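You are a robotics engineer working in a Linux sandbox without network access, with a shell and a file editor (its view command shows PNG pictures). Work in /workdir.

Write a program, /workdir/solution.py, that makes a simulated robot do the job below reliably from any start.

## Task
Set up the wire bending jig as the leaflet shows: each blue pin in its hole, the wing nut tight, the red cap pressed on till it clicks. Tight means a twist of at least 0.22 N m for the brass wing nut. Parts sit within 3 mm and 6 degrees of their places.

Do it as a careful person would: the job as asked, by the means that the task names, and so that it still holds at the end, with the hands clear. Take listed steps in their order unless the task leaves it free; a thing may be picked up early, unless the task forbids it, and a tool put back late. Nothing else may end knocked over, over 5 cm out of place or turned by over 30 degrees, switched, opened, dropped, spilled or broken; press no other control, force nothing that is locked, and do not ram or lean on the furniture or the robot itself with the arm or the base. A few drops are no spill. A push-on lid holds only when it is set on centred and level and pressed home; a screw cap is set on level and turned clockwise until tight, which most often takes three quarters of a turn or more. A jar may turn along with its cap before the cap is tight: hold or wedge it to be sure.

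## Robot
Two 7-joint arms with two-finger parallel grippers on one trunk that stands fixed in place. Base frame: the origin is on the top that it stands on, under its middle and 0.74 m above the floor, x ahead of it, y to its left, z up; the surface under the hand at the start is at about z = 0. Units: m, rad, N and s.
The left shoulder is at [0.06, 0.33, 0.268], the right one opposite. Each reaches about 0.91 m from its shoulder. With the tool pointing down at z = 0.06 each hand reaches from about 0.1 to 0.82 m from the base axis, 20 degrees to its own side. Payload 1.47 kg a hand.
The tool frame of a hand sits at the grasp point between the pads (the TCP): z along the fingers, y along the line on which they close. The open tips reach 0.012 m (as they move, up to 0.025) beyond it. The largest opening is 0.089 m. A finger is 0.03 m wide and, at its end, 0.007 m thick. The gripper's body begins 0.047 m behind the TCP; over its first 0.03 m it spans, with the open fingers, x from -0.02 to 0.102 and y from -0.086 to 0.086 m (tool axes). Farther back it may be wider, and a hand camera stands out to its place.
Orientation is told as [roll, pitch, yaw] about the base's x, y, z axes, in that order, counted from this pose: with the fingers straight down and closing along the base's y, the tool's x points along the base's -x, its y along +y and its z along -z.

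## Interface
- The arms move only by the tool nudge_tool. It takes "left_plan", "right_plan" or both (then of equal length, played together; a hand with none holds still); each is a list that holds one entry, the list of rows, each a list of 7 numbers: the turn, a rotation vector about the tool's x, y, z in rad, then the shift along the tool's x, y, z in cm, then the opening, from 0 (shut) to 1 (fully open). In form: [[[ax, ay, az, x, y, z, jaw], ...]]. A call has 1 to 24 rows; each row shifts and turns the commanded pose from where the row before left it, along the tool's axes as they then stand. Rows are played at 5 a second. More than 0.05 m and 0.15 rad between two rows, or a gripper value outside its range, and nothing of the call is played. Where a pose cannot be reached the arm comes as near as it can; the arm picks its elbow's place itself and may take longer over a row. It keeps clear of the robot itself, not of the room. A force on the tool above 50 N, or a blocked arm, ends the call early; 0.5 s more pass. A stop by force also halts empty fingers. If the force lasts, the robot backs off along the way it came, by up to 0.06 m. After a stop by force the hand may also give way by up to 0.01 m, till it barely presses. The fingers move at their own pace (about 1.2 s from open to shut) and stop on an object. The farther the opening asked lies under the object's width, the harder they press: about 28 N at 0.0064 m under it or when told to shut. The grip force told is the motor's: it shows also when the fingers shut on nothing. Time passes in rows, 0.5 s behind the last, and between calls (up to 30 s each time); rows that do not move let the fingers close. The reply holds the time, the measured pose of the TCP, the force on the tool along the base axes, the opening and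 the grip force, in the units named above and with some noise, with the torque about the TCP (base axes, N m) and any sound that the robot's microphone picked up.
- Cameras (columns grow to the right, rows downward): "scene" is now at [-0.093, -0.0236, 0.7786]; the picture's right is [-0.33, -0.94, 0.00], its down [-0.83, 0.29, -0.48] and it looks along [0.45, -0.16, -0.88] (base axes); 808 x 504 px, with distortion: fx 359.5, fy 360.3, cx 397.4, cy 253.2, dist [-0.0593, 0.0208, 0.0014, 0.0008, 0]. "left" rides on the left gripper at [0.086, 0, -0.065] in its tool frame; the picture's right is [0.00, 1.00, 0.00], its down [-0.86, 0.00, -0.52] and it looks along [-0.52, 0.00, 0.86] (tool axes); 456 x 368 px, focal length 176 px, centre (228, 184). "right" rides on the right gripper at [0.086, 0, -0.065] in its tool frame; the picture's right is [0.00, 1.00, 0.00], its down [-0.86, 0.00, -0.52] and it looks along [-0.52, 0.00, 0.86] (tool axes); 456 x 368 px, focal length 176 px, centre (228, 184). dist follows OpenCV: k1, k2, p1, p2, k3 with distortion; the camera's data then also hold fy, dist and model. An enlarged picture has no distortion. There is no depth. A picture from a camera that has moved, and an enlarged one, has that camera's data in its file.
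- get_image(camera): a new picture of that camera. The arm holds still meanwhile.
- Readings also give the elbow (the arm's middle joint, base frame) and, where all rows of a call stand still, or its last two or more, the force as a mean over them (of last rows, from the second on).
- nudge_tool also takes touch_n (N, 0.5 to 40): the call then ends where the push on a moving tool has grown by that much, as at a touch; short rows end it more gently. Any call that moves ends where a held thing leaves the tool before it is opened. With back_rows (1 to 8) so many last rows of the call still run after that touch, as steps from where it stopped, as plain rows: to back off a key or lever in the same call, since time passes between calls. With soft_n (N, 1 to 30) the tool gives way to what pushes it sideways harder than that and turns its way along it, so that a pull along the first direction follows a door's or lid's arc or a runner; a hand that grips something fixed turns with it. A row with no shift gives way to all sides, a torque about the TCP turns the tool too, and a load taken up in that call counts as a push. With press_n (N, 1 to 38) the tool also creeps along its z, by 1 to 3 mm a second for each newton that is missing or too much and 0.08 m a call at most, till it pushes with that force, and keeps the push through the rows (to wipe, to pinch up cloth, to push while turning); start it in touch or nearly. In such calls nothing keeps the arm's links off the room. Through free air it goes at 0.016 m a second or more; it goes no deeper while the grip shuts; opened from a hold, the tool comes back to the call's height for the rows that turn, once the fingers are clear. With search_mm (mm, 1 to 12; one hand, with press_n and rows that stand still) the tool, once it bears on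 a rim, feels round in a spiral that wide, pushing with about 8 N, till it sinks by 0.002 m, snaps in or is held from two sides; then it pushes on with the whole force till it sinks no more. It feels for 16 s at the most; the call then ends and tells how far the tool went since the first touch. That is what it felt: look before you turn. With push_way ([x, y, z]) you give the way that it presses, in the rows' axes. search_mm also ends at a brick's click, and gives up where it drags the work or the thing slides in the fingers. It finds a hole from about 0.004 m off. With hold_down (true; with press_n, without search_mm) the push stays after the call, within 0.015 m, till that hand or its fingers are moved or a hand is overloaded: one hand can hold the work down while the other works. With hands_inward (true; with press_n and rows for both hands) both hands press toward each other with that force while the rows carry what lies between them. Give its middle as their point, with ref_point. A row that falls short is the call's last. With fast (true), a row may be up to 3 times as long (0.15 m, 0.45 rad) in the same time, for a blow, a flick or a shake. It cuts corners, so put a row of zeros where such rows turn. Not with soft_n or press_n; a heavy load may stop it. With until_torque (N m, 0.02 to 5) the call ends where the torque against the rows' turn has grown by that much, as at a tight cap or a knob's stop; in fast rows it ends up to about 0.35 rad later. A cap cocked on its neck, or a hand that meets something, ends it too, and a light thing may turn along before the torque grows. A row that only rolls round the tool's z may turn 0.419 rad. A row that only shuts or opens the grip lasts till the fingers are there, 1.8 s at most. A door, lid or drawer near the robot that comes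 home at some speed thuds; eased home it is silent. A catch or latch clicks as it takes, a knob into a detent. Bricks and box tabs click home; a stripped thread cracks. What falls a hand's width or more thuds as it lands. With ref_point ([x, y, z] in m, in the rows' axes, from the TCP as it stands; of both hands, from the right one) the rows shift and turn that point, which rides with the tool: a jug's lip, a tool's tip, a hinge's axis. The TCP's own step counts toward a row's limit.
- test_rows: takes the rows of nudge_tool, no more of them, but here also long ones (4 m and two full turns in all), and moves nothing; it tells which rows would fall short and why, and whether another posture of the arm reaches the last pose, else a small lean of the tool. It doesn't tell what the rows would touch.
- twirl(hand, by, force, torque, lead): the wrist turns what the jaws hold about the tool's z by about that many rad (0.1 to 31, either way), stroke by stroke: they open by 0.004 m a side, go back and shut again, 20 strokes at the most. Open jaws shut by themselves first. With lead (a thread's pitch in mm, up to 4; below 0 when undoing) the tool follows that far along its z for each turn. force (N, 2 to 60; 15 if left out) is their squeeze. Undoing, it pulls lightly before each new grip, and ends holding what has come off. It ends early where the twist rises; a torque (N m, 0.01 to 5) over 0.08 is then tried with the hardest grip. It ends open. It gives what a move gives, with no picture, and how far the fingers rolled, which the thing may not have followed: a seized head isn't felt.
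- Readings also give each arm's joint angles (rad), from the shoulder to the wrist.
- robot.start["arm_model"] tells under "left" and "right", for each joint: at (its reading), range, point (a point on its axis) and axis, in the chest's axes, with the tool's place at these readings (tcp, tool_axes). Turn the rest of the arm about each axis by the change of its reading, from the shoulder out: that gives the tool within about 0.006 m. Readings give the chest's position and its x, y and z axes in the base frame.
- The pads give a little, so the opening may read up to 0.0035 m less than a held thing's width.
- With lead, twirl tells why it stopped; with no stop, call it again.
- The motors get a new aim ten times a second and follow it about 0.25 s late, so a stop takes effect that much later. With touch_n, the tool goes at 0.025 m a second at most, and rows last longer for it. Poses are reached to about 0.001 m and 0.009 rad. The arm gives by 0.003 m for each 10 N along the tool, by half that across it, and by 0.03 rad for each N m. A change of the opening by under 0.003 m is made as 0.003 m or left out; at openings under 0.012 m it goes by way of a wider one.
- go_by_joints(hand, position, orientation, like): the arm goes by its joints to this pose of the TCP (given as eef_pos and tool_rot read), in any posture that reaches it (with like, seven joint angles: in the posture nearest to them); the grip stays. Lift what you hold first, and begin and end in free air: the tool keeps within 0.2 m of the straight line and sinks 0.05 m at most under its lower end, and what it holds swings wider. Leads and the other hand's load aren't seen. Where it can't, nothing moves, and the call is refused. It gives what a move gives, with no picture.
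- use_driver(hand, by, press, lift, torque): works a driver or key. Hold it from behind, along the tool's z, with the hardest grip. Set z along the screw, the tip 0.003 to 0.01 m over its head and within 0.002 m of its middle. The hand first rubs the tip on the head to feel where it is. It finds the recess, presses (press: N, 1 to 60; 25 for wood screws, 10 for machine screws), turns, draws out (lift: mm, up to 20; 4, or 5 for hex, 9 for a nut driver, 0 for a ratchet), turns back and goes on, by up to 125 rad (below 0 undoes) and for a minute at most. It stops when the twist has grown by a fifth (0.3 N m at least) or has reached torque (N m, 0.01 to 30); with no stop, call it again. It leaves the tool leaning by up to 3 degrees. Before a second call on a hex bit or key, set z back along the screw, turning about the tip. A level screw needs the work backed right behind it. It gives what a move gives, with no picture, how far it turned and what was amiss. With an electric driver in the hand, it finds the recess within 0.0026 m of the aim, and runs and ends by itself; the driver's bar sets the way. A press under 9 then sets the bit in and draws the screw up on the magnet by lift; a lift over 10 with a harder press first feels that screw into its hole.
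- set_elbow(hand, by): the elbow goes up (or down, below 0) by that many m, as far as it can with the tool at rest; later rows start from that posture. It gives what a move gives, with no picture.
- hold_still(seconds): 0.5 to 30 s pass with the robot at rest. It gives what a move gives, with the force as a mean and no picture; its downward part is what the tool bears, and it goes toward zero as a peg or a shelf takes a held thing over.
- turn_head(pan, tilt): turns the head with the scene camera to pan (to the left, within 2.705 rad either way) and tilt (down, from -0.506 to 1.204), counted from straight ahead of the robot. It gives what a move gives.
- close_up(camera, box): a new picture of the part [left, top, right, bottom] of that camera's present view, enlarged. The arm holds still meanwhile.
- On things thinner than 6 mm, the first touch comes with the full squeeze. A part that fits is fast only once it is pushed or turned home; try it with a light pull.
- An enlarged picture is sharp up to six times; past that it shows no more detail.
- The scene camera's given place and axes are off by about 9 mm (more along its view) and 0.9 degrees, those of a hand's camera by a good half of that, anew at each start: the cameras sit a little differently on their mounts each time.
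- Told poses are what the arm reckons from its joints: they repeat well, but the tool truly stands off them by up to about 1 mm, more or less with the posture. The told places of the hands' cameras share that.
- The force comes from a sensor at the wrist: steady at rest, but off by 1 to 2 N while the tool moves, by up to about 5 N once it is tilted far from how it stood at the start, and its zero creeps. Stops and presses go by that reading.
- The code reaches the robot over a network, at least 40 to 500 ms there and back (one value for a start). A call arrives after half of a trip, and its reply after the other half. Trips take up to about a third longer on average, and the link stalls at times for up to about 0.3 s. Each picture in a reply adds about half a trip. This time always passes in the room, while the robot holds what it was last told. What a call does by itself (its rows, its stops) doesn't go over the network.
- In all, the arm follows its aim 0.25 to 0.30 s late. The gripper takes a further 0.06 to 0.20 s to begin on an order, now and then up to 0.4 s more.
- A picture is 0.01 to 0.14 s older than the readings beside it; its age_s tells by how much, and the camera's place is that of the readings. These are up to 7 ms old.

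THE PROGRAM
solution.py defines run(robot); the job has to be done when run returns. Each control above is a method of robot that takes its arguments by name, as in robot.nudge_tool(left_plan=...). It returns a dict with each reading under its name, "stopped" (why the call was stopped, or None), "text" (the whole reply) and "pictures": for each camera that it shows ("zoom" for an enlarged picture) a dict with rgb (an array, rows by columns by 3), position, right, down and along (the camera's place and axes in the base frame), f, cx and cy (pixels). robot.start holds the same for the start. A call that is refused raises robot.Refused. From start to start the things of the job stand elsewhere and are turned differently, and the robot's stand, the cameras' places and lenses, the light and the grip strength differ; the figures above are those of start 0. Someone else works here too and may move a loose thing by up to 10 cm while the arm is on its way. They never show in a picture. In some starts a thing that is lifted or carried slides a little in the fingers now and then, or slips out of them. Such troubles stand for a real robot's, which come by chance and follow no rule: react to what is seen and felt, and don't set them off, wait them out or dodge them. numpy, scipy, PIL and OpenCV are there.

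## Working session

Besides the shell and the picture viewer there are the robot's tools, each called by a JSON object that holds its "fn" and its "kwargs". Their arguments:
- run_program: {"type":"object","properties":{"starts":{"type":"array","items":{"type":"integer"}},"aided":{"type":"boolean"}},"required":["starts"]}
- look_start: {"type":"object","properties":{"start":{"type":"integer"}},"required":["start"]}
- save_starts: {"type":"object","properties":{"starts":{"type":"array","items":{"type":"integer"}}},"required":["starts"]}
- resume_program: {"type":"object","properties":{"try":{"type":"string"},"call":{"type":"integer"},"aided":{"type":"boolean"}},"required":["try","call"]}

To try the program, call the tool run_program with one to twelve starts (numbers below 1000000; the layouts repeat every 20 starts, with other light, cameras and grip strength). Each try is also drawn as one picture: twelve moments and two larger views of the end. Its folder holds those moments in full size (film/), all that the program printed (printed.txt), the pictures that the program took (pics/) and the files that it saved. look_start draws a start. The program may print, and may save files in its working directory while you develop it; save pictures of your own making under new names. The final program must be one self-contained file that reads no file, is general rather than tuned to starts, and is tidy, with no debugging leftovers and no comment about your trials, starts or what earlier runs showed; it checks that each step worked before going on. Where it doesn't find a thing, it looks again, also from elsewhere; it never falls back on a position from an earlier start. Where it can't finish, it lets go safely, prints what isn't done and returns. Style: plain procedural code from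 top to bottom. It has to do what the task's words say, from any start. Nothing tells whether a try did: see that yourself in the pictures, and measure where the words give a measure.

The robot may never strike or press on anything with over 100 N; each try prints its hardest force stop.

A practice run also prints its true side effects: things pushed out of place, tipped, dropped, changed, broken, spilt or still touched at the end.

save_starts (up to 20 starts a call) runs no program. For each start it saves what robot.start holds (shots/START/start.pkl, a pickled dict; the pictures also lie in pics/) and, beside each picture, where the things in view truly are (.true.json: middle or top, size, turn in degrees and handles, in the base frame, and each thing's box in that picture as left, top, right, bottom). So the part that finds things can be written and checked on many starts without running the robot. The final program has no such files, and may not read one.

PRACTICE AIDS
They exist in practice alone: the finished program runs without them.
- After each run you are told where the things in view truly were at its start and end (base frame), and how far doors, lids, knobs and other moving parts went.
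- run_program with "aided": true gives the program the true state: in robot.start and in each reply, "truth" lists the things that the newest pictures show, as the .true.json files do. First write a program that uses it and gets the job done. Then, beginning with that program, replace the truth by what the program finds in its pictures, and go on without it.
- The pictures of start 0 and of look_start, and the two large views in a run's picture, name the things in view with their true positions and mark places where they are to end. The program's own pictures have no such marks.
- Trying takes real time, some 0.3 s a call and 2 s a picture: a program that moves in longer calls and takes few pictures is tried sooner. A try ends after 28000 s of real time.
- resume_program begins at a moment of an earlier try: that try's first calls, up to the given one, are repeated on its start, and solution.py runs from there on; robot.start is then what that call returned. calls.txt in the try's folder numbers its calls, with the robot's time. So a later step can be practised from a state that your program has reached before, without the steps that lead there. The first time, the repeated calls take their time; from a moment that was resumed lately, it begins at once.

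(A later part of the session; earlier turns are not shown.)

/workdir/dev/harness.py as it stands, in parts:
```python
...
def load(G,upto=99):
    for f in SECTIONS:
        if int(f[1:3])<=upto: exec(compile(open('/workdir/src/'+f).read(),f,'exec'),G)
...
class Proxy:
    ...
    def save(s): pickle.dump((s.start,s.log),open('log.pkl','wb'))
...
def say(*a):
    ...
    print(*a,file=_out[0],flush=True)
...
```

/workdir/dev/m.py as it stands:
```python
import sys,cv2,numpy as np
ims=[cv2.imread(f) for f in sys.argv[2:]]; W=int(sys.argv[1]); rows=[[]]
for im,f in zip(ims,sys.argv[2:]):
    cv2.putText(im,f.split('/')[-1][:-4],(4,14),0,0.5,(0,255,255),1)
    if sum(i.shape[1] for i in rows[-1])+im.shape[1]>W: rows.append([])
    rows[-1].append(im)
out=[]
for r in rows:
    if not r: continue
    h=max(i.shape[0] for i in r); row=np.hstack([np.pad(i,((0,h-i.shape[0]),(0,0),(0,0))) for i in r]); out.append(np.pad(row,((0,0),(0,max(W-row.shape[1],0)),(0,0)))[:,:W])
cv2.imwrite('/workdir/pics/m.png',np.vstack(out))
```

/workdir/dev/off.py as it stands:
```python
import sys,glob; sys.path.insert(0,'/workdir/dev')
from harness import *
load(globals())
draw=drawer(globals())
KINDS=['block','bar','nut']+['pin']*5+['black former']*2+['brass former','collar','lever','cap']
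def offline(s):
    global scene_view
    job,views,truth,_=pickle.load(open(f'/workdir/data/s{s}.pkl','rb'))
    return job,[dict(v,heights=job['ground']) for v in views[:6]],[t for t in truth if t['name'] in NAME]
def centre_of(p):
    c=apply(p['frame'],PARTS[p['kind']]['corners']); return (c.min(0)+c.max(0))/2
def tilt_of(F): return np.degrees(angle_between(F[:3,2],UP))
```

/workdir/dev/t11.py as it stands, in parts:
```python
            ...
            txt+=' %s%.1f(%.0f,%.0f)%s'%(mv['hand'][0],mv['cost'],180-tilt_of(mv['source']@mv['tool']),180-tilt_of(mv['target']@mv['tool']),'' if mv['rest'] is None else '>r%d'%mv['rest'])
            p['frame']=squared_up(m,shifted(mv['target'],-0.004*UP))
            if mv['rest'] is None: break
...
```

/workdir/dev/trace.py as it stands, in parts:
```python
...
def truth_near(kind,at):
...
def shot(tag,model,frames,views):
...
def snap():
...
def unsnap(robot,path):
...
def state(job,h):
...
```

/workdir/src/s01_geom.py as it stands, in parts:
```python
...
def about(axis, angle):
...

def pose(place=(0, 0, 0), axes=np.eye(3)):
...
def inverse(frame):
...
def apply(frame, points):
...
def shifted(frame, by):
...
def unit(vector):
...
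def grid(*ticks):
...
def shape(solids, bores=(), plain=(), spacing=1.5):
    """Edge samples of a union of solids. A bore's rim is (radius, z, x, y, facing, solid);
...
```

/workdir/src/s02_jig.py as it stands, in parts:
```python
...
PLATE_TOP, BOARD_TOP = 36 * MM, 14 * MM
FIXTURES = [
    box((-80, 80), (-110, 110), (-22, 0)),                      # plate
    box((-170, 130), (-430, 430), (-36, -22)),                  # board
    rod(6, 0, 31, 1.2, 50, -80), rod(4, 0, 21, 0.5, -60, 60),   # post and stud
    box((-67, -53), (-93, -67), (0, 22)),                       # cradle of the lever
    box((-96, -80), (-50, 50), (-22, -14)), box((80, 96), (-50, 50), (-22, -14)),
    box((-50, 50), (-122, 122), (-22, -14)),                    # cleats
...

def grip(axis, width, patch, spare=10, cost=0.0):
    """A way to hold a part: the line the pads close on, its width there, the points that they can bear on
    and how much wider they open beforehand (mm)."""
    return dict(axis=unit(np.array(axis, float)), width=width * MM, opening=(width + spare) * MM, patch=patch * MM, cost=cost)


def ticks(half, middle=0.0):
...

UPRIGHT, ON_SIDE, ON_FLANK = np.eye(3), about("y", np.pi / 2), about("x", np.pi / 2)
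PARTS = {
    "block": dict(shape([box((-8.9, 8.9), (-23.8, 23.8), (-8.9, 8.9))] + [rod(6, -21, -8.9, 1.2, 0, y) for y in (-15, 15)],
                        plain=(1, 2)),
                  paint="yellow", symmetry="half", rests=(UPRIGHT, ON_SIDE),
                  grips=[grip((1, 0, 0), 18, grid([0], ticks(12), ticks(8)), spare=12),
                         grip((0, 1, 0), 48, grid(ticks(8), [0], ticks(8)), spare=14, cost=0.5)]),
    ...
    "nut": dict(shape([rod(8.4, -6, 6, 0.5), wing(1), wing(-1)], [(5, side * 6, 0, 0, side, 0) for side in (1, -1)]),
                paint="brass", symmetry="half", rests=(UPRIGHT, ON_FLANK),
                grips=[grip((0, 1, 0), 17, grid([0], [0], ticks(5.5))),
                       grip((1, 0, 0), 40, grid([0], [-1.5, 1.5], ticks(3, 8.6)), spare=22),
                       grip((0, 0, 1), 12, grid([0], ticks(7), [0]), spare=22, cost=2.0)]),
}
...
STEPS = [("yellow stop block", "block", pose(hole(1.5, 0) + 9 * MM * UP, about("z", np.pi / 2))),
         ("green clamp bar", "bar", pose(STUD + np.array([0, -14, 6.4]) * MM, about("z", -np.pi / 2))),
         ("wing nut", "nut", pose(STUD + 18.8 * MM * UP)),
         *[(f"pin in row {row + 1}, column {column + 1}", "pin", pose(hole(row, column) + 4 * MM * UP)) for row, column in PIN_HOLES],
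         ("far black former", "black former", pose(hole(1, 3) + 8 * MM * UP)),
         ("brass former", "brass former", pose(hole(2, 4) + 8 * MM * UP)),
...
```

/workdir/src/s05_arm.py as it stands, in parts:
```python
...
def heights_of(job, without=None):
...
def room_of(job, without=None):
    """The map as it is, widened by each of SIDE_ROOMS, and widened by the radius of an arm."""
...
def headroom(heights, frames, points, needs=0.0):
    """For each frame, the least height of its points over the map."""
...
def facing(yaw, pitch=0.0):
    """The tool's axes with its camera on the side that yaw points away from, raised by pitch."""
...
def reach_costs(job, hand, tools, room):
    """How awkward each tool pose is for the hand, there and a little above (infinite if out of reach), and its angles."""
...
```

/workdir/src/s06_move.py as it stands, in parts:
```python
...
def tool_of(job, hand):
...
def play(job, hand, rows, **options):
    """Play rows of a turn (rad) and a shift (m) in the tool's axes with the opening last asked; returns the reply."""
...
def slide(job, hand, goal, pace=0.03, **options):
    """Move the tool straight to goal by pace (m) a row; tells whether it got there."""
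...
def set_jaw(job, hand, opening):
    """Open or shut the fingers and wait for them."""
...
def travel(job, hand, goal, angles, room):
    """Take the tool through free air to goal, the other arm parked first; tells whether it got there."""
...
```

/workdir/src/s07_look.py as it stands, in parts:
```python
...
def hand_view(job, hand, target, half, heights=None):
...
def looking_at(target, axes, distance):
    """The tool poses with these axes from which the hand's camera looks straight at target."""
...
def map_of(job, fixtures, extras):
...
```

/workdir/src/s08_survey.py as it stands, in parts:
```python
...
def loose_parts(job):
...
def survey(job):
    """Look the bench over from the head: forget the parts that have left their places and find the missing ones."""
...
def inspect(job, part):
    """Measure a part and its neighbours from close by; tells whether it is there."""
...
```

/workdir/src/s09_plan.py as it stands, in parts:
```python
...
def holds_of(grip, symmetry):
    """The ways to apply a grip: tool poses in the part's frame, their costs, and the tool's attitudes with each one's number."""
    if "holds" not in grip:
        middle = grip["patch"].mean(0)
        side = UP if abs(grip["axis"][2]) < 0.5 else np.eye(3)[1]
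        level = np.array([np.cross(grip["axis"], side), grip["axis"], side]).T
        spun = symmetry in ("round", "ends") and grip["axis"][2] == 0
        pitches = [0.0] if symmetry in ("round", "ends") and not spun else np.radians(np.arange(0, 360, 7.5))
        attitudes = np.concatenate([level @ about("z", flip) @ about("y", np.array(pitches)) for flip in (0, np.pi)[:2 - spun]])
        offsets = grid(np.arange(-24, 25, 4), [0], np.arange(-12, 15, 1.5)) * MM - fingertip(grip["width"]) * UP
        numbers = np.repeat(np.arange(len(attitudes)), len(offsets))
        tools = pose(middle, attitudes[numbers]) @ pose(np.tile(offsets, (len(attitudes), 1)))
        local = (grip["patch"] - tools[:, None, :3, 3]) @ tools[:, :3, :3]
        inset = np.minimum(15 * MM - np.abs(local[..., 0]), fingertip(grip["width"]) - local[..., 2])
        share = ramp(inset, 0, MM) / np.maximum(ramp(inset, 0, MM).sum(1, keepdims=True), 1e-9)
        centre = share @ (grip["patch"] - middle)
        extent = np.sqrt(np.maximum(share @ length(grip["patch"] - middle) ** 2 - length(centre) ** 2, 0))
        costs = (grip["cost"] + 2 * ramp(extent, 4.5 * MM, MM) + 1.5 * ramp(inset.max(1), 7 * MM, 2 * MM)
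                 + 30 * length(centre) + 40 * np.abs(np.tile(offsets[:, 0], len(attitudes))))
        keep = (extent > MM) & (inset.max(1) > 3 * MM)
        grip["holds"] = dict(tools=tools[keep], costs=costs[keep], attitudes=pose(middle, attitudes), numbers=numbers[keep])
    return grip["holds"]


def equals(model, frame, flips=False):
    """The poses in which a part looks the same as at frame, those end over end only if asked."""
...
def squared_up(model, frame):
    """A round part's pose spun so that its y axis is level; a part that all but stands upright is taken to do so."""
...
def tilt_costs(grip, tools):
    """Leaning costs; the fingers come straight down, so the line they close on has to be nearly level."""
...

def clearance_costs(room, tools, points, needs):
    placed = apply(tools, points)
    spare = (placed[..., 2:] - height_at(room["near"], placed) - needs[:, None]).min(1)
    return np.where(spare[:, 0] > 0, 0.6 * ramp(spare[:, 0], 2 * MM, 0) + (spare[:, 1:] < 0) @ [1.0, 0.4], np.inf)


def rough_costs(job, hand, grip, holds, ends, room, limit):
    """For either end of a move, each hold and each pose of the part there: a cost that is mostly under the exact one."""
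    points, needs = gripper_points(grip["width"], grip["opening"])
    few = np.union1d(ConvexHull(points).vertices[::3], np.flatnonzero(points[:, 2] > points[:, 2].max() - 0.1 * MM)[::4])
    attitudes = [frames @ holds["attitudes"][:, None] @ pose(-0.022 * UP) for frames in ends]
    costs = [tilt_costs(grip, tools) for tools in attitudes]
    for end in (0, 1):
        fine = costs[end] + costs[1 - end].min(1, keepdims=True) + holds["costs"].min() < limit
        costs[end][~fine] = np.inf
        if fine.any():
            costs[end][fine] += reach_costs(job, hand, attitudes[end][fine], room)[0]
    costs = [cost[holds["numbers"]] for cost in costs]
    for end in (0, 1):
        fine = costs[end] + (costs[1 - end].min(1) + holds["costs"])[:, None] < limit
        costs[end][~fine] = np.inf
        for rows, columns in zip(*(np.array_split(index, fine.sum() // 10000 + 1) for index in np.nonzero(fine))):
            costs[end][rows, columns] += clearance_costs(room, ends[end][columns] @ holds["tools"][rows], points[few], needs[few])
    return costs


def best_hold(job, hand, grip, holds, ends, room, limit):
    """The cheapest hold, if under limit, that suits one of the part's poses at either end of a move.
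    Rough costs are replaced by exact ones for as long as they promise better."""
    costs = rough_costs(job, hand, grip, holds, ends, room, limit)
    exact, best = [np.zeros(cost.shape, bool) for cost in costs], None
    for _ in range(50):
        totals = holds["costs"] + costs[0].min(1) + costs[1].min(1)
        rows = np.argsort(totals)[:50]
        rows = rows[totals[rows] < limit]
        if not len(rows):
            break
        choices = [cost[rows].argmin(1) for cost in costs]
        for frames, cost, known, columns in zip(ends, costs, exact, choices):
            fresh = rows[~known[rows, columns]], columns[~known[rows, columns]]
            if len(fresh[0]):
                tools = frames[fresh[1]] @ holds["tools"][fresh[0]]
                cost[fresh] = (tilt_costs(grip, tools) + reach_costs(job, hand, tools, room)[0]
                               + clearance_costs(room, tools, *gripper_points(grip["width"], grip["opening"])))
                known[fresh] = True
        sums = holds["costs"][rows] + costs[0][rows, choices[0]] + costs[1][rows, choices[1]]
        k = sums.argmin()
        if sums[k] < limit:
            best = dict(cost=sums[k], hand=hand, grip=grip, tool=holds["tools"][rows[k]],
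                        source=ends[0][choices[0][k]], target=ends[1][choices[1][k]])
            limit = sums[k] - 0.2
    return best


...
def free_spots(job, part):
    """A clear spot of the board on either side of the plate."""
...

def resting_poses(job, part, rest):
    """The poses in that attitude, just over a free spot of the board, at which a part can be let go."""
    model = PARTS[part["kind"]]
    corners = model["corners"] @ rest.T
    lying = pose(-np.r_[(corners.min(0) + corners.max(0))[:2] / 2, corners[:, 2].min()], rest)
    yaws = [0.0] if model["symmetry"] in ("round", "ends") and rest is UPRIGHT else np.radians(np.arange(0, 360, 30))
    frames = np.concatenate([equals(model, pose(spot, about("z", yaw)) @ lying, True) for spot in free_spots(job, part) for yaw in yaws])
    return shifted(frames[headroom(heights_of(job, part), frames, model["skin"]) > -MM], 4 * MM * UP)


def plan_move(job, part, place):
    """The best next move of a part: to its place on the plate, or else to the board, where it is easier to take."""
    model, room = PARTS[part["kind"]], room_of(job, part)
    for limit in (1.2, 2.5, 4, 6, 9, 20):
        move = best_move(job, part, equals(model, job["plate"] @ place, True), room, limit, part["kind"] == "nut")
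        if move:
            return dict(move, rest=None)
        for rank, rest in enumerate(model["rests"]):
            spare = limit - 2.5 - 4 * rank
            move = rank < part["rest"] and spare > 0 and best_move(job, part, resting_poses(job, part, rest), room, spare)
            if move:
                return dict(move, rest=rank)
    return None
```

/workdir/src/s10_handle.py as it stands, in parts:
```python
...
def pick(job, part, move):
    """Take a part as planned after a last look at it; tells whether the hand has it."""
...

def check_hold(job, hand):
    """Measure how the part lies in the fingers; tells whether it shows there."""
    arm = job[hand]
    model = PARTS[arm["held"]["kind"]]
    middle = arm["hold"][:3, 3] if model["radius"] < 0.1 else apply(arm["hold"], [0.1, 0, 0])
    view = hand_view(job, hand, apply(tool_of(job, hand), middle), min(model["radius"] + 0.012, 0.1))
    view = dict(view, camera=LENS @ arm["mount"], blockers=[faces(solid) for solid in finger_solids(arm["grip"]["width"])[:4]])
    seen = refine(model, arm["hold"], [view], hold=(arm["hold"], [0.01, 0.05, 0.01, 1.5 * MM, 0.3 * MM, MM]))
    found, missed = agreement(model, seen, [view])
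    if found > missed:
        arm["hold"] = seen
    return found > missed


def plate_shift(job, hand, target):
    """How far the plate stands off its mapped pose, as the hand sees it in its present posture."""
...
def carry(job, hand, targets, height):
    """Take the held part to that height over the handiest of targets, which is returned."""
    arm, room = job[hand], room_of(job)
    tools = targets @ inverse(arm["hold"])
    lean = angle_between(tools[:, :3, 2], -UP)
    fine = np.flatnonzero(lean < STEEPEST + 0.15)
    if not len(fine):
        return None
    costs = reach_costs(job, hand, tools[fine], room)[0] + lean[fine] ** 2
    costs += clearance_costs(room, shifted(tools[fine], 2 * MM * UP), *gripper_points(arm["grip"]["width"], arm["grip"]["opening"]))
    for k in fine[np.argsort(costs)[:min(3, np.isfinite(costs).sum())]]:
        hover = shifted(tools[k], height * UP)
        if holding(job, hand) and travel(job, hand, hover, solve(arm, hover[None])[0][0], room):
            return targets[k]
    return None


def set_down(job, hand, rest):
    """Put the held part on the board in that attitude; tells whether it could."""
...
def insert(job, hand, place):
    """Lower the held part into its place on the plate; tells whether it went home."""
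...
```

```bash
cd /workdir; cat > solution.py <<'E'
import sys; sys.path.insert(0,'/workdir/dev')
from harness import *
load(globals())
exec(open('/workdir/dev/trace.py').read())
def run(robot):
    robot=Proxy(robot); job=unsnap(robot,'018_start7/job58')
    room=room_of(job); V=[]
    for tgt,ways in ((apply(job['plate'],[-0.06,-0.08,0.015]),((0,-0.45),(np.pi/2,-0.45),(0,0.545))),(apply(job['plate'],STUD+[0,0,0.012]),((0,-0.45),)),(apply(job['plate'],POST+[0,0,0.02]),((0,-0.45),))):
      for yaw,pitch in ways:
        tool=looking_at(tgt,facing(yaw,pitch),0.17); c,a=reach_costs(job,'right',tool[None],room)
        if travel(job,'right',tool,a[0],room):
            v=hand_view(job,'right',tgt,0.03); V.append(v)
            m=shape(FIXTURES[2:5]); shot('fix',m,[job['plate']],[v])
    pickle.dump((job['plate'],V),open('v.pkl','wb'))
E
```

```text
(no output)
```

{"fn": "resume_program", "kwargs": {"try": "runs/018_start7", "call": 58}}

```text
start 7: the program ran to its end; ended at 138 s after 16 calls; force stops 0; side effects: none; picture: runs/019_start7/film.png
truly, at the start (base frame, m): blue forming pin middle [0.412, 0.291, 0.034], turned 50.0 degrees; blue forming pin middle [0.42, 0.402, 0.034], turned 37.0 degrees; blue forming pin middle [0.527, 0.393, 0.02], turned -59.0 degrees; blue forming pin middle [0.526, 0.015, 0.02], turned 80.0 degrees; blue forming pin middle [0.507, 0.059, 0.034], turned 135.0 degrees; large black former middle [0.313, 0.366, 0.022], turned 25.0 degrees; large black former middle [0.329, 0.277, 0.022], turned -22.0 degrees; small brass former middle [0.178, 0.15, 0.008], turned -156.0 degrees; yellow stop block middle [0.24, 0.349, 0.03], turned 43.0 degrees; green clamp bar middle [0.205, -0.19, 0.014],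 turned -144.0 degrees; white pivot collar middle [0.236, -0.131, 0.019], turned -23.0 degrees; bending lever middle [0.45, -0.245, 0.028], turned 0.0 degrees; brass wing nut middle [0.249, -0.267, 0.022], turned 10.0 degrees; red pivot cap middle [0.352, -0.204, 0.022], turned -119.0 degrees; drilled jig plate middle [0.385, 0.03, 0.041], turned -90.0 degrees; bending jig work board middle [0.365, 0.03, 0.014], turned -90.0 degrees
truly, at the end (base frame, m): blue forming pin middle [0.412, 0.291, 0.034], turned 50.0 degrees; blue forming pin middle [0.42, 0.402, 0.034], turned 37.0 degrees; blue forming pin middle [0.527, 0.393, 0.02], turned -59.0 degrees; blue forming pin middle [0.526, 0.015, 0.02], turned 80.0 degrees; blue forming pin middle [0.507, 0.059, 0.034], turned 135.0 degrees; large black former middle [0.313, 0.366, 0.022], turned 25.0 degrees; large black former middle [0.329, 0.277, 0.022], turned -22.0 degrees; small brass former middle [0.178, 0.15, 0.008], turned -156.0 degrees; yellow stop block middle [0.24, 0.349, 0.03], turned 43.0 degrees; green clamp bar middle [0.205, -0.19, 0.014], turned -144.0 degrees; white pivot collar middle [0.236, -0.131, 0.019], turned -23.0 degrees; bending lever middle [0.45, -0.245, 0.028], turned 0.0 degrees; brass wing nut middle [0.249, -0.267, 0.022], turned 10.0 degrees; red pivot cap middle [0.352, -0.204, 0.022], turned -119.0 degrees; drilled jig plate middle [0.385, 0.03, 0.041], turned -90.0 degrees; bending jig work board middle [0.365, 0.03, 0.014], turned -90.0 degrees
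```

```bash
cd /workdir/runs; d=$(ls -d 019*); cd $d; cat out.txt; python ../../dev/m.py 1368 d*fix*
```

```text
cat: out.txt: No such file or directory
```

View /workdir/pics/m.png

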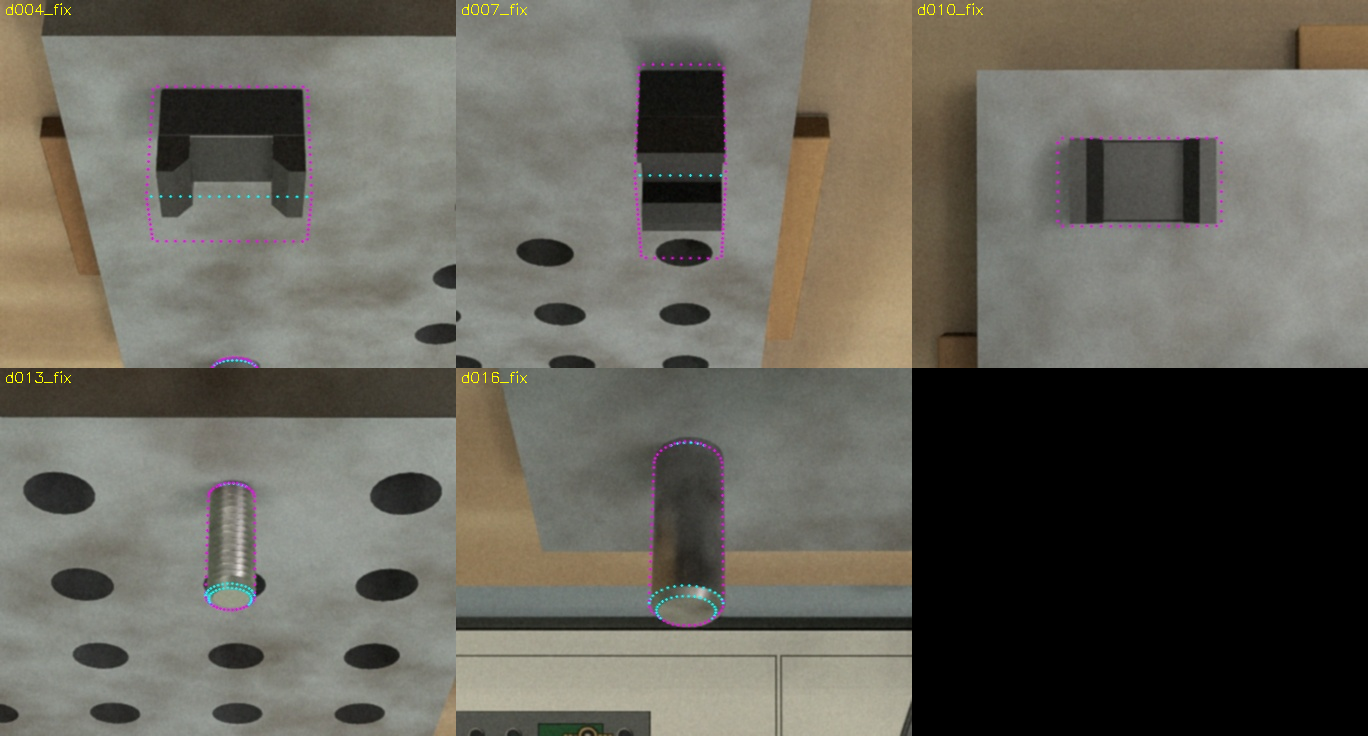

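```bash
cd /workdir; cat > dev/t13.py <<'E'
exec(open('/workdir/dev/off.py').read())
P,V=pickle.load(open('runs/019_start7/v.pkl','rb'))
def hit(v,px,axis,val):
    C=inverse(P)@v['camera']; d=C[:3,:3]@np.r_[(np.array(px)-v['centre'])/v['f'],1]; t=(val*MM-C[axis,3])/d[axis]; return ((C[:3,3]+t*d)/MM-[-60,-80,0]).round(1)
for px in ((161,89),(303,90),(190,135),(272,135),(189,159),(273,160),(173,171),(289,172),(157,171),(306,172)): print(px,hit(V[0],px,0,-53))
E
python dev/t13.py
```

```text
(161, 89) [  7.  -13.  -10.4]
(303, 90) [  7.   13.3 -10.3]
(190, 135) [ 7.  -7.3  0.1]
(272, 135) [7.  7.4 0. ]
(189, 159) [ 7.  -7.3  5.3]
(273, 160) [7.  7.5 5.5]
(173, 171) [  7.  -10.1   7.9]
(289, 172) [ 7.  10.3  8. ]
(157, 171) [  7.  -12.9   7.9]
(306, 172) [ 7.  13.3  8. ]
```

```bash
cd /workdir; sed -i 's/0,-53))/0,-67))/' dev/t13.py; python dev/t13.py
```

```text
(161, 89) [ -7.  -11.6   0.7]
(303, 90) [-7.  12.3  0.8]
(190, 135) [-7.  -6.4 10.2]
(272, 135) [-7.   7.  10.1]
(189, 159) [-7.  -6.4 14.9]
(273, 160) [-7.   7.1 15.1]
(173, 171) [-7.  -8.9 17.3]
(289, 172) [-7.   9.6 17.4]
(157, 171) [ -7.  -11.5  17.3]
(306, 172) [-7.  12.3 17.4]
```

```bash
cd /workdir; python - <<'E'
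p='src/s02_jig.py'; s=open(p).read()
s=s.replace('''    box((-67, -53), (-93, -67), (0, 22)),                       # cradle of the lever
''','''    box((-67, -53), (-92, -68), (0, 10)), box((-67, -53), (-92, -87), (0, 17)),
    box((-67, -53), (-73, -68), (0, 17)),                       # cradle of the lever
''')
s=s.replace('''def grip(axis, width, patch, spare=10, cost=0.0):
    """A way to hold a part: the line the pads close on, its width there, the points that they can bear on
    and how much wider they open beforehand (mm)."""
    return dict(axis=unit(np.array(axis, float)), width=width * MM, opening=(width + spare) * MM, patch=patch * MM, cost=cost)
''','''def grip(axis, width, patch, spare=10, cost=0.0, whole=False):
    """A way to hold a part: the line the pads close on, its width there, the points that they can bear on (or must,
    if whole) and how much wider they open beforehand (mm)."""
    return dict(axis=unit(np.array(axis, float)), width=width * MM, opening=(width + spare) * MM, patch=patch * MM, cost=cost, whole=whole)
''')
s=s.replace("grip((0, 0, 1), 12, grid([0], ticks(7), [0]), spare=22, cost=2.0)]","grip((0, 0, 1), 21, grid(ticks(13), [0], [4.4]), spare=12, whole=True)]")
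s=s.replace("grip((1, 0, 0), 40, grid([0], [-1.5, 1.5], ticks(3, 8.6)), spare=22)","grip((1, 0, 0), 40, grid([0], [-1.5, 1.5], ticks(3, 8.6)), spare=16)")
s=s.replace('rests=(UPRIGHT, ON_FLANK),\n                grips=[grip((0, 1, 0), 17','rests=(UPRIGHT, CRADLED),\n                grips=[grip((0, 1, 0), 17')
s=s.replace('''UPRIGHT, ON_SIDE, ON_FLANK = np.eye(3), about("y", np.pi / 2), about("x", np.pi / 2)
''','''UPRIGHT, ON_SIDE, ON_FLANK = np.eye(3), about("y", np.pi / 2), about("x", np.pi / 2)
# On a flat top the nut rolls onto a wing; with its hub in the lever's cradle it stays level.
CRADLED = pose(np.array([-56.5, -80, 19.7]) * MM, about("z", -np.pi / 2) @ ON_FLANK)
''')
open(p,'w').write(s)
p='src/s09_plan.py'; s=open(p).read()
s=s.replace('keep = (extent > MM) & (inset.max(1) > 3 * MM)','keep = (extent > MM) & (inset.max(1) > 3 * MM) & ((inset.min(1) > 0) | (not grip["whole"]))')
s=s.replace('''    costs = [tilt_costs(grip, tools) for tools in attitudes]
''','''    costs = [tilt_costs(grip, tools) + drop_costs(frames) for tools, frames in zip(attitudes, ends)]
''')
s=s.replace('''                cost[fresh] = (tilt_costs(grip, tools) + reach_costs(job, hand, tools, room)[0]
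''','''                cost[fresh] = (tilt_costs(grip, tools) + drop_costs(frames)[fresh[1]] + reach_costs(job, hand, tools, room)[0]
''')
s=s.replace('''def clearance_costs(''','''def drop_costs(frames):
    return 400 * (frames[:, 2, 3] - frames[:, 2, 3].min())


def clearance_costs(''')
a=s.index('def resting_poses'); b=s.index('def plan_move')
s=s[:a]+'''def resting_poses(job, part, rest):
    """The poses in that attitude at which a part can be let go, on a free spot of the board or a trifle over it."""
    model = PARTS[part["kind"]]
    if rest is CRADLED:
        return equals(model, job["plate"] @ CRADLED)
    corners = model["corners"] @ rest.T
    lying = pose(-np.r_[(corners.min(0) + corners.max(0))[:2] / 2, corners[:, 2].min()], rest)
    yaws = [0.0] if model["symmetry"] in ("round", "ends") and rest is UPRIGHT else np.radians(np.arange(0, 360, 30))
    frames = np.concatenate([equals(model, pose(spot, about("z", yaw)) @ lying, True) for spot in free_spots(job, part) for yaw in yaws])
    frames = frames[headroom(heights_of(job, part), frames, model["skin"]) > -MM]
    return frames if model["symmetry"] == "ends" else np.concatenate([frames, shifted(frames, 4 * MM * UP)])


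'''+s[b:]
open(p,'w').write(s)
p='src/s10_handle.py'; s=open(p).read()
s=s.replace("    costs = reach_costs(job, hand, tools[fine], room)[0] + lean[fine] ** 2\n","    costs = reach_costs(job, hand, tools[fine], room)[0] + lean[fine] ** 2 + drop_costs(targets)[fine]\n")
s=s.replace('''    check_hold(job, hand)
    slide(job, hand, shifted(target @ inverse(arm["hold"]), -5 * MM * UP), 0.005, touch_n=4)
''','''    check_hold(job, hand)
    if rest is CRADLED:
        target = shifted(target, plate_shift(job, hand, target[:3, 3]))
    slide(job, hand, shifted(target @ inverse(arm["hold"]), 0.03 * UP))
    slide(job, hand, shifted(target @ inverse(arm["hold"]), -5 * MM * UP), 0.003, touch_n=4)
''')
open(p,'w').write(s)
p='dev/t11.py'; s=open(p).read()
s=s.replace("p['frame']=squared_up(m,shifted(mv['target'],-0.004*UP))","p['frame']=squared_up(m,mv['target'] if p['kind']=='nut' and mv['rest']==1 else shifted(mv['target'],-(apply(mv['target'],m['corners'])[:,2].min()-BOARD_TOP)*UP))")
open(p,'w').write(s)
E
python - <<'E'
exec(open('/workdir/dev/off.py').read())
print(CRADLED)
E
sed -i "s/job\['ground'\]) for v in views/job['ground']) for v in views/; s/^    return job,\[dict/    job['ground']=np.where(np.abs(job['ground']-0.058)<0.0005,map_of(job,FIXTURES,[]),job['ground'])\n    return job,[dict/" dev/off.py
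sh dev/both.sh dev/t11.py
cat > solution.py <<'E'
import sys; sys.path.insert(0,'/workdir/dev')
from harness import *
load(globals())
exec(open('/workdir/dev/trace.py').read())
def run(robot):
    robot=Proxy(robot); job=unsnap(robot,'018_start7/job202'); 
    job['ground']=np.where(np.abs(job['ground']-0.058)<0.0005,map_of(job,FIXTURES,[]),job['ground'])
    try:
        p=job['right']['held']; set_down(job,'right',ON_FLANK); job['refused']=[]
        for name,kind,place in STEPS[2:3]:
            for attempt in range(6):
                ps=[p for p in loose_parts(job) if p['kind']==kind]
                if not ps: survey(job); continue
                p=ps[0]
                if not inspect(job,p): continue
                mv=plan_move(job,p,place)
                if not mv: break
                h=mv['hand']
                if not pick(job,p,mv): continue
                check_hold(job,h); snap()
                if mv['rest'] is not None:
                    set_down(job,h,PARTS[kind]['rests'][mv['rest']]); p['rest']=mv['rest']; continue
                ok=insert(job,h,place)
                say('  at',(inverse(job['plate']@place)@tool_of(job,h)@job[h]['hold'])[:3,3]/MM,job['now'][h+'_contact_force'])
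                if kind=='nut': snap(); return
    finally:
        robot.save()
E
```

```text
[[ 0.     0.    -1.    -0.057]
 [-1.     0.    -0.    -0.08 ]
 [ 0.     1.     0.     0.02 ]
 [ 0.     0.     0.     1.   ]]
20 bar10 r3.2(33,38) 0s | nut79 FAIL 1s
21 bar90 r4.9(37,38)>r1 l12.5(30,61)>r0 r1.1(0,15) 2s | nut91 FAIL 1s
22 bar90 r7.4(37,52) 1s | nut91 l3.9(6,7)>r1 r5.0(30,60)>r0 r2.9(0,0) 3s
23 block96 FAIL 1s | nut90 r2.7(3,15)>r1 r4.4(38,52)>r0 r3.0(0,0) 4s | pin75 l6.1(45,30) 1s
24 block90 FAIL 3s | nut75 FAIL 0s | pin48 r6.1(3,45)>r0 r0.7(0,0) 2s | black90 l1.4(23,22)>r1 l5.8(30,60) 2s
25 bar89 r6.0(36,52) 0s | nut89 FAIL 2s | colla0 r2.5(0,0) 1s | cap179 r7.5(31,60)>r1 r7.9(45,45) 3s
26 bar15 l6.5(23,22) 1s | nut90 l5.6(6,8)>r1 r4.3(45,45)>r0 r2.8(0,0) 3s
27 nut90 r7.7(53,38)>r0 r3.0(0,0) 3s
28 block91 l2.6(29,30)>r1 r6.3(30,60) 2s | bar15 l2.6(15,30) 0s | nut92 l3.7(5,8)>r1 r4.3(38,52)>r0 r3.0(0,0) 3s | pin70 r5.2(35,15)>r1 r5.8(52,38)>r0 r0.4(0,0) 6s
29 bar32 l3.1(4,30) 0s | nut91 l12.1(31,60)>r0 r3.0(0,0) 1s | pin88 l5.4(28,60)>r0 l0.5(0,0) 1s
30 nut91 r2.4(1,0)>r1 l4.0(38,52)>r0 r3.0(0,0) 2s | pin85 l1.9(5,0)>r1 l6.4(52,38)>r0 l0.4(0,0) 5s
31 bar15 l2.9(1,15) 0s | nut90 l6.8(15,15)>r1 l4.0(45,45)>r0 l2.8(0,0) 2s
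32 nut83 FAIL 1s | brass0 l2.7(0,0) 2s
33 nut92 l5.9(21,23)>r1 r4.3(38,52)>r0 r3.0(0,0) 2s | pin70 l3.6(20,0)>r1 FAIL 5s
34 nut75 FAIL 0s | pin60 l3.9(37,22) 1s | black59 r2.8(21,38) 1s
35 bar6 l5.6(17,15) 1s | nut89 FAIL 1s | pin81 r4.3(21,60)>r0 l0.8(0,0) 3s
36 nut90 r8.1(30,60)>r0 r2.8(0,0) 2s
37 bar15 l3.3(16,30) 0s | nut90 r2.1(1,0)>r1 r4.4(38,52)>r0 r3.0(0,0) 3s | pin70 r4.2(35,15)>r1 r5.8(52,38)>r0 r0.6(7,8) 6s | black42 r6.5(3,45) 1s | brass0 l2.7(22,22) 2s | colla0 l2.9(0,0) 1s | cap179 r7.4(30,60)>r1 r6.5(60,30) 3s
38 bar14 l3.4(16,30) 0s | nut88 FAIL 1s | colla0 r4.2(22,22) 2s
39 bar164 r5.7(58,30)>r1 l7.0(38,52) 1s | nut126 FAIL 1s | brass0 l3.0(30,30) 2s | black36 r3.6(9,45) 1s
```

{"fn": "resume_program", "kwargs": {"try": "runs/018_start7", "call": 202, "aided": true}}

```text
start 7: the program ran to its end; ended at 589 s after 96 calls; force stops 0; side effects: jig nut is still touched; picture: runs/020_start7/film.png
truly, at the start (base frame, m): blue forming pin middle [0.412, 0.291, 0.034], turned 50.0 degrees; blue forming pin middle [0.42, 0.402, 0.034], turned 37.0 degrees; blue forming pin middle [0.527, 0.393, 0.02], turned -59.0 degrees; blue forming pin middle [0.526, 0.015, 0.02], turned 80.0 degrees; blue forming pin middle [0.507, 0.059, 0.034], turned 135.0 degrees; large black former middle [0.313, 0.366, 0.022], turned 25.0 degrees; large black former middle [0.329, 0.277, 0.022], turned -22.0 degrees; small brass former middle [0.178, 0.15, 0.008], turned -156.0 degrees; yellow stop block middle [0.24, 0.349, 0.03], turned 43.0 degrees; green clamp bar middle [0.205, -0.19, 0.014], turned -144.0 degrees; white pivot collar middle [0.236, -0.131, 0.019], turned -23.0 degrees; bending lever middle [0.45, -0.245, 0.028],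 turned 0.0 degrees; brass wing nut middle [0.249, -0.267, 0.022], turned 10.0 degrees; red pivot cap middle [0.352, -0.204, 0.022], turned -119.0 degrees; drilled jig plate middle [0.385, 0.03, 0.041], turned -90.0 degrees; bending jig work board middle [0.365, 0.03, 0.014], turned -90.0 degrees
truly, at the end (base frame, m): blue forming pin middle [0.412, 0.291, 0.034], turned 50.0 degrees; blue forming pin middle [0.42, 0.402, 0.034], turned 37.0 degrees; blue forming pin middle [0.527, 0.393, 0.02], turned -59.0 degrees; large black former middle [0.313, 0.366, 0.022], turned 25.0 degrees; large black former middle [0.329, 0.277, 0.022], turned -22.0 degrees; small brass former middle [0.178, 0.15, 0.008], turned -156.0 degrees; yellow stop block middle [0.4, 0.12, 0.039], turned 90.0 degrees; green clamp bar middle [0.325, 0.077, 0.038], turned -90.0 degrees; white pivot collar middle [0.236, -0.131, 0.019], turned -23.0 degrees; bending lever middle [0.45, -0.245, 0.028], turned 0.0 degrees; brass wing nut middle [0.325, 0.09, 0.067], turned 0.0 degrees; red pivot cap middle [0.352, -0.204, 0.022], turned -119.0 degrees; bending jig work board middle [0.365, 0.03, 0.014], turned -90.0 degrees; drilled jig plate middle [0.385, 0.03, 0.041], turned -90.0 degrees; bending jig leaflet middle [0.65, 0.023, 0.133], turned -90.0 degrees
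```

```bash
cd /workdir/runs/020*; sed 's/array//g' out.txt | cut -c1-170; python ../../dev/m.py 1368 $(ls d*nut* | grep -v locate| tail -9)
```

```text
#3   agreement check_hold nut 93/9 
#3  check_hold True hold [ 8.  -0.1 23.5] tilt 90.3 truth (([-2.9,  1.6, -0.5]), 'tilt', 90, 'yaw', 30.0) 
  stop #5 nudge_tool in row 12 (right hand): the force on the tool changed by as much as was asked
#7 set_down True 23s
#14  likeness locate nut 0.86 
#14 inspect nut at [ 0.381 -0.148  0.022] tilt 90 truth (([-1.9,  2.4,  0.1]), 'tilt', 90, 'yaw', 33.0) 8s
#14 plan_move right w21 cost 2.1 lean 3,15 rest 1 
#17  likeness pick nut 0.94 
#22 pick True open 20.5 grip 28 hold [-0.  -4.4 20.5] 17s
#24  agreement check_hold nut 116/16 
#24 check_hold True hold [-0.1 -4.3 20.4] tilt 89.8 truth (([-1.3,  2.6,  0.2]), 'tilt', 90, 'yaw', 33.0) 
#24 snap
#27   agreement check_hold nut 59/55 
#27  check_hold True hold [ 0.  -4.5 19.9] tilt 89.8 truth (([-4.4, -4.8, -4. ]), 'tilt', 83, 'yaw', -69.0) 
#29  plate_shift [-0.5  0.7  0.1] 
  stop #31 nudge_tool in row 10 (right hand): the force on the tool changed by as much as was asked
#33 set_down True 20s
#40  likeness locate nut 0.81 
#40 inspect nut at [ 0.324 -0.05   0.056] tilt 80 truth (([1.2, 0.8, 0.9]), 'tilt', 80, 'yaw', -79.0) 8s
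#40 plan_move right w40 cost 3.6 lean 43,38 rest 0 
#43  likeness pick nut 0.79 
#48 pick True open 40.0 grip 28 hold [ 9.2 -0.  26.2] 15s
#50  agreement check_hold nut 118/26 
#50 check_hold True hold [ 9.5 -0.  25.9] tilt 79.6 truth (([0.9, 0. , 1. ]), 'tilt', 80, 'yaw', -79.0) 
#50 snap
#53   agreement check_hold nut 129/15 
#53  check_hold True hold [ 9.5 -0.  25.8] tilt 0.2 truth (([ 0.3,  0.2, -0. ]), 'tilt', 0, 'yaw', -90.0) 
  stop #55 nudge_tool in row 1 (right hand): the held thing left the tool
#57 set_down True 11s
#64  likeness locate nut 0.34 
#64 inspect ('nut', np.False_) 8s
#72 survey [] 10s
#79  likeness locate nut 0.92 
#79 inspect nut at [ 0.385 -0.15   0.02 ] tilt 0 truth (([-0.4,  0.1,  0.7]), 'tilt', 0, 'yaw', -90.0) 10s
#79 plan_move right w17 cost 3.0 lean 0,0 rest None 
#82  likeness pick nut 0.85 
#87 pick True open 16.7 grip 28 hold [ 0.   0.  23.5] 16s
#89  agreement check_hold nut 135/16 
#89 check_hold True hold [ 0.  -0.1 23.8] tilt 0.1 truth (([-0.5, -0.1, -0.6]), 'tilt', 0, 'yaw', -90.0) 
#89 snap
#92   agreement check_hold nut 140/12 
#92  check_hold True hold [ 0.1 -0.1 23.8] tilt 0.5 truth (([-0.1, -0.2, -0.1]), 'tilt', 0, 'yaw', 0.0) 
#94  plate_shift [-0.2  0.3 -0.1] 
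  stop #96 nudge_tool in row 14 (right hand): the force on the tool changed by as much as was asked
#96 insert False 15s
  at [-0.176  0.44   7.541] [0.7, 0.1, 1.0]
#96 snap
```

```bash
cd /workdir; tail -2 runs/020_start7/calls.txt | cut -c1-150; cat > solution.py <<'E'
import sys; sys.path.insert(0,'/workdir/dev')
from harness import *
load(globals())
exec(open('/workdir/dev/trace.py').read())
def run(robot):
    robot=Proxy(robot); job=unsnap(robot,'020_start7/job96'); h='right'; arm=job[h]
    def nut(): return truth_near('nut',apply(job['plate'],STUD+[0,0,0.0128+0.0105]))
    try:
        say(state(job,h),nut())
        for k in range(14):
            r=play(job,h,[[0,0,np.pi/12,0,0,0]]*12,press_n=5,until_torque=0.3)
            say(k,state(job,h),nut())
            if r['stopped']: 
                say(r['text'][-500:]); break
            set_jaw(job,h,0.052)
            play(job,h,[[0,0,-np.pi/8,0,0,0]]*8)
            say('   back',state(job,h),nut())
            set_jaw(job,h,0.0)
        snap()
    finally:
        robot.save()
E
```

```text
297 585.1 s nudge_tool
298 588.9 s nudge_tool
```

{"fn": "resume_program", "kwargs": {"try": "runs/020_start7", "call": 298, "aided": true}}

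```text
start 7: the program ran to its end; ended at 647 s after 21 calls; force stops 0; side effects: jig plate is still touched; jig clamp is still touched; picture: runs/021_start7/film.png
truly, at the start (base frame, m): blue forming pin middle [0.412, 0.291, 0.034], turned 50.0 degrees; blue forming pin middle [0.42, 0.402, 0.034], turned 37.0 degrees; blue forming pin middle [0.527, 0.393, 0.02], turned -59.0 degrees; blue forming pin middle [0.526, 0.015, 0.02], turned 80.0 degrees; blue forming pin middle [0.507, 0.059, 0.034], turned 135.0 degrees; large black former middle [0.313, 0.366, 0.022], turned 25.0 degrees; large black former middle [0.329, 0.277, 0.022], turned -22.0 degrees; small brass former middle [0.178, 0.15, 0.008], turned -156.0 degrees; yellow stop block middle [0.24, 0.349, 0.03], turned 43.0 degrees; green clamp bar middle [0.205, -0.19, 0.014], turned -144.0 degrees; white pivot collar middle [0.236, -0.131, 0.019], turned -23.0 degrees; bending lever middle [0.45, -0.245, 0.028], turned 0.0 degrees; brass wing nut middle [0.249, -0.267, 0.022], turned 10.0 degrees; red pivot cap middle [0.352, -0.204, 0.022], turned -119.0 degrees; drilled jig plate middle [0.385, 0.03, 0.041], turned -90.0 degrees; bending jig work board middle [0.365, 0.03, 0.014], turned -90.0 degrees
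truly, at the end (base frame, m): blue forming pin middle [0.412, 0.291, 0.034], turned 50.0 degrees; blue forming pin middle [0.42, 0.402, 0.034], turned 37.0 degrees; blue forming pin middle [0.527, 0.393, 0.02], turned -59.0 degrees; blue forming pin middle [0.526, 0.015, 0.02], turned 80.0 degrees; large black former middle [0.313, 0.366, 0.022], turned 25.0 degrees; large black former middle [0.329, 0.277, 0.022], turned -22.0 degrees; small brass former middle [0.178, 0.15, 0.008], turned -156.0 degrees; yellow stop block middle [0.4, 0.121, 0.039], turned 90.0 degrees; green clamp bar middle [0.325, 0.077, 0.037], turned -90.0 degrees; white pivot collar middle [0.236, -0.131, 0.019], turned -23.0 degrees; bending lever middle [0.45, -0.245, 0.028], turned 0.0 degrees; brass wing nut middle [0.347, -0.044, 0.046], turned -147.0 degrees; red pivot cap middle [0.352, -0.204, 0.022], turned -119.0 degrees; bending jig work board middle [0.365, 0.03, 0.014], turned -90.0 degrees; drilled jig plate middle [0.385, 0.031, 0.041], turned -90.0 degrees; bending jig leaflet middle [0.65, 0.023, 0.133], turned -90.0 degrees
```

```bash
cd /workdir/runs/021*; sed 's/array//g' out.txt | cut -c1-330
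```

```text
z 45.3 F [0.5, 0.3, 0.6] T [-0.03, 0.03, 0.01] open 0.0 j7 1.02 [] None
0 z 47.8 F [0.9, -0.4, 0.0] T [0.04, 0.09, 0.01] open 0.0 j7 3.06 [] (([  22. , -134. ,  -13.3]), 'tilt', 79, 'yaw', -149.0)
   back z 46.9 F [0.6, -0.3, -0.2] T [0.03, 0.07, 0.01] open 51.5 j7 0.03 [] (([  22. , -134. ,  -13.3]), 'tilt', 79, 'yaw', -149.0)
1 z 45.5 F [1.0, -1.1, 3.2] T [-0.05, 0.03, -0.01] open 0.0 j7 3.07 [] (([  22. , -134. ,  -13.3]), 'tilt', 79, 'yaw', -149.0)
   back z 42.6 F [0.4, 0.4, 0.1] T [-0.06, 0.05, 0.01] open 51.5 j7 0.04 [] (([  22. , -134. ,  -13.3]), 'tilt', 79, 'yaw', -149.0)
2 z 40.5 F [-0.1, -1.3, 2.7] T [-0.07, 0.06, 0.0] open 7.1 j7 3.06 [] (([  22. , -134. ,  -13.3]), 'tilt', 79, 'yaw', -148.0)
   back z 37.9 F [0.2, -0.2, 0.2] T [0.03, 0.01, 0.02] open 51.5 j7 0.03 [] (([  22. , -134. ,  -13.3]), 'tilt', 79, 'yaw', -148.0)
3 z 37.9 F [6.0, -4.3, 2.9] T [-0.06, -0.01, -0.02] open 7.1 j7 3.07 [] (([  22. , -134. ,  -13.3]), 'tilt', 79, 'yaw', -147.0)
   back z 35.4 F [0.5, 0.1, 0.1] T [-0.03, 0.06, 0.01] open 51.5 j7 0.03 [] (([  22. , -134. ,  -13.3]), 'tilt', 79, 'yaw', -147.0)
4 z 37.8 F [-1.1, -0.6, 5.7] T [-0.03, 0.1, -0.05] open 7.1 j7 3.06 [] (([  22. , -134. ,  -13.3]), 'tilt', 79, 'yaw', -147.0)
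  stop #19 nudge_tool in row 2 (right hand): the arm was blocked (arm near the robot's body)
   back z 37.3 F [0.3, -0.1, 0.1] T [-0.01, 0.04, 0.01] open 51.5 j7 3.00 [] (([  22. , -134. ,  -13.3]), 'tilt', 79, 'yaw', -147.0)
  stop #21 nudge_tool in row 1 (right hand): the arm was blocked (arm near the robot's body)
5 z 37.8 F [1.5, -0.5, 0.6] T [-0.08, 0.04, -0.04] open 7.7 j7 3.00 [] (([  22. , -134. ,  -13.3]), 'tilt', 80, 'yaw', -147.0)
, -0.0772, 0.3648]
right hand out of reach, approached as far as the arm can: row 1 (row 1: joint 7 at its end (1 is at the shoulder); short by 0.0 m and 0.175 rad)
right joints allow a turn about the tool's z of: [0.0, -6.283]
chest position: [0.0001, 0.0, 0.2679]
chest axes: [[1.0, 0.0, 0.0], [0.0, 1.0, 0.0], [0.0, 0.0, 1.0]]
head pan, tilt: [-0.002, 1.068]
stops so far: 2
stopped in row 1 (right hand): the arm was blocked (arm near the robot's body); the commanded pose is now the measured one
#21 snap
```

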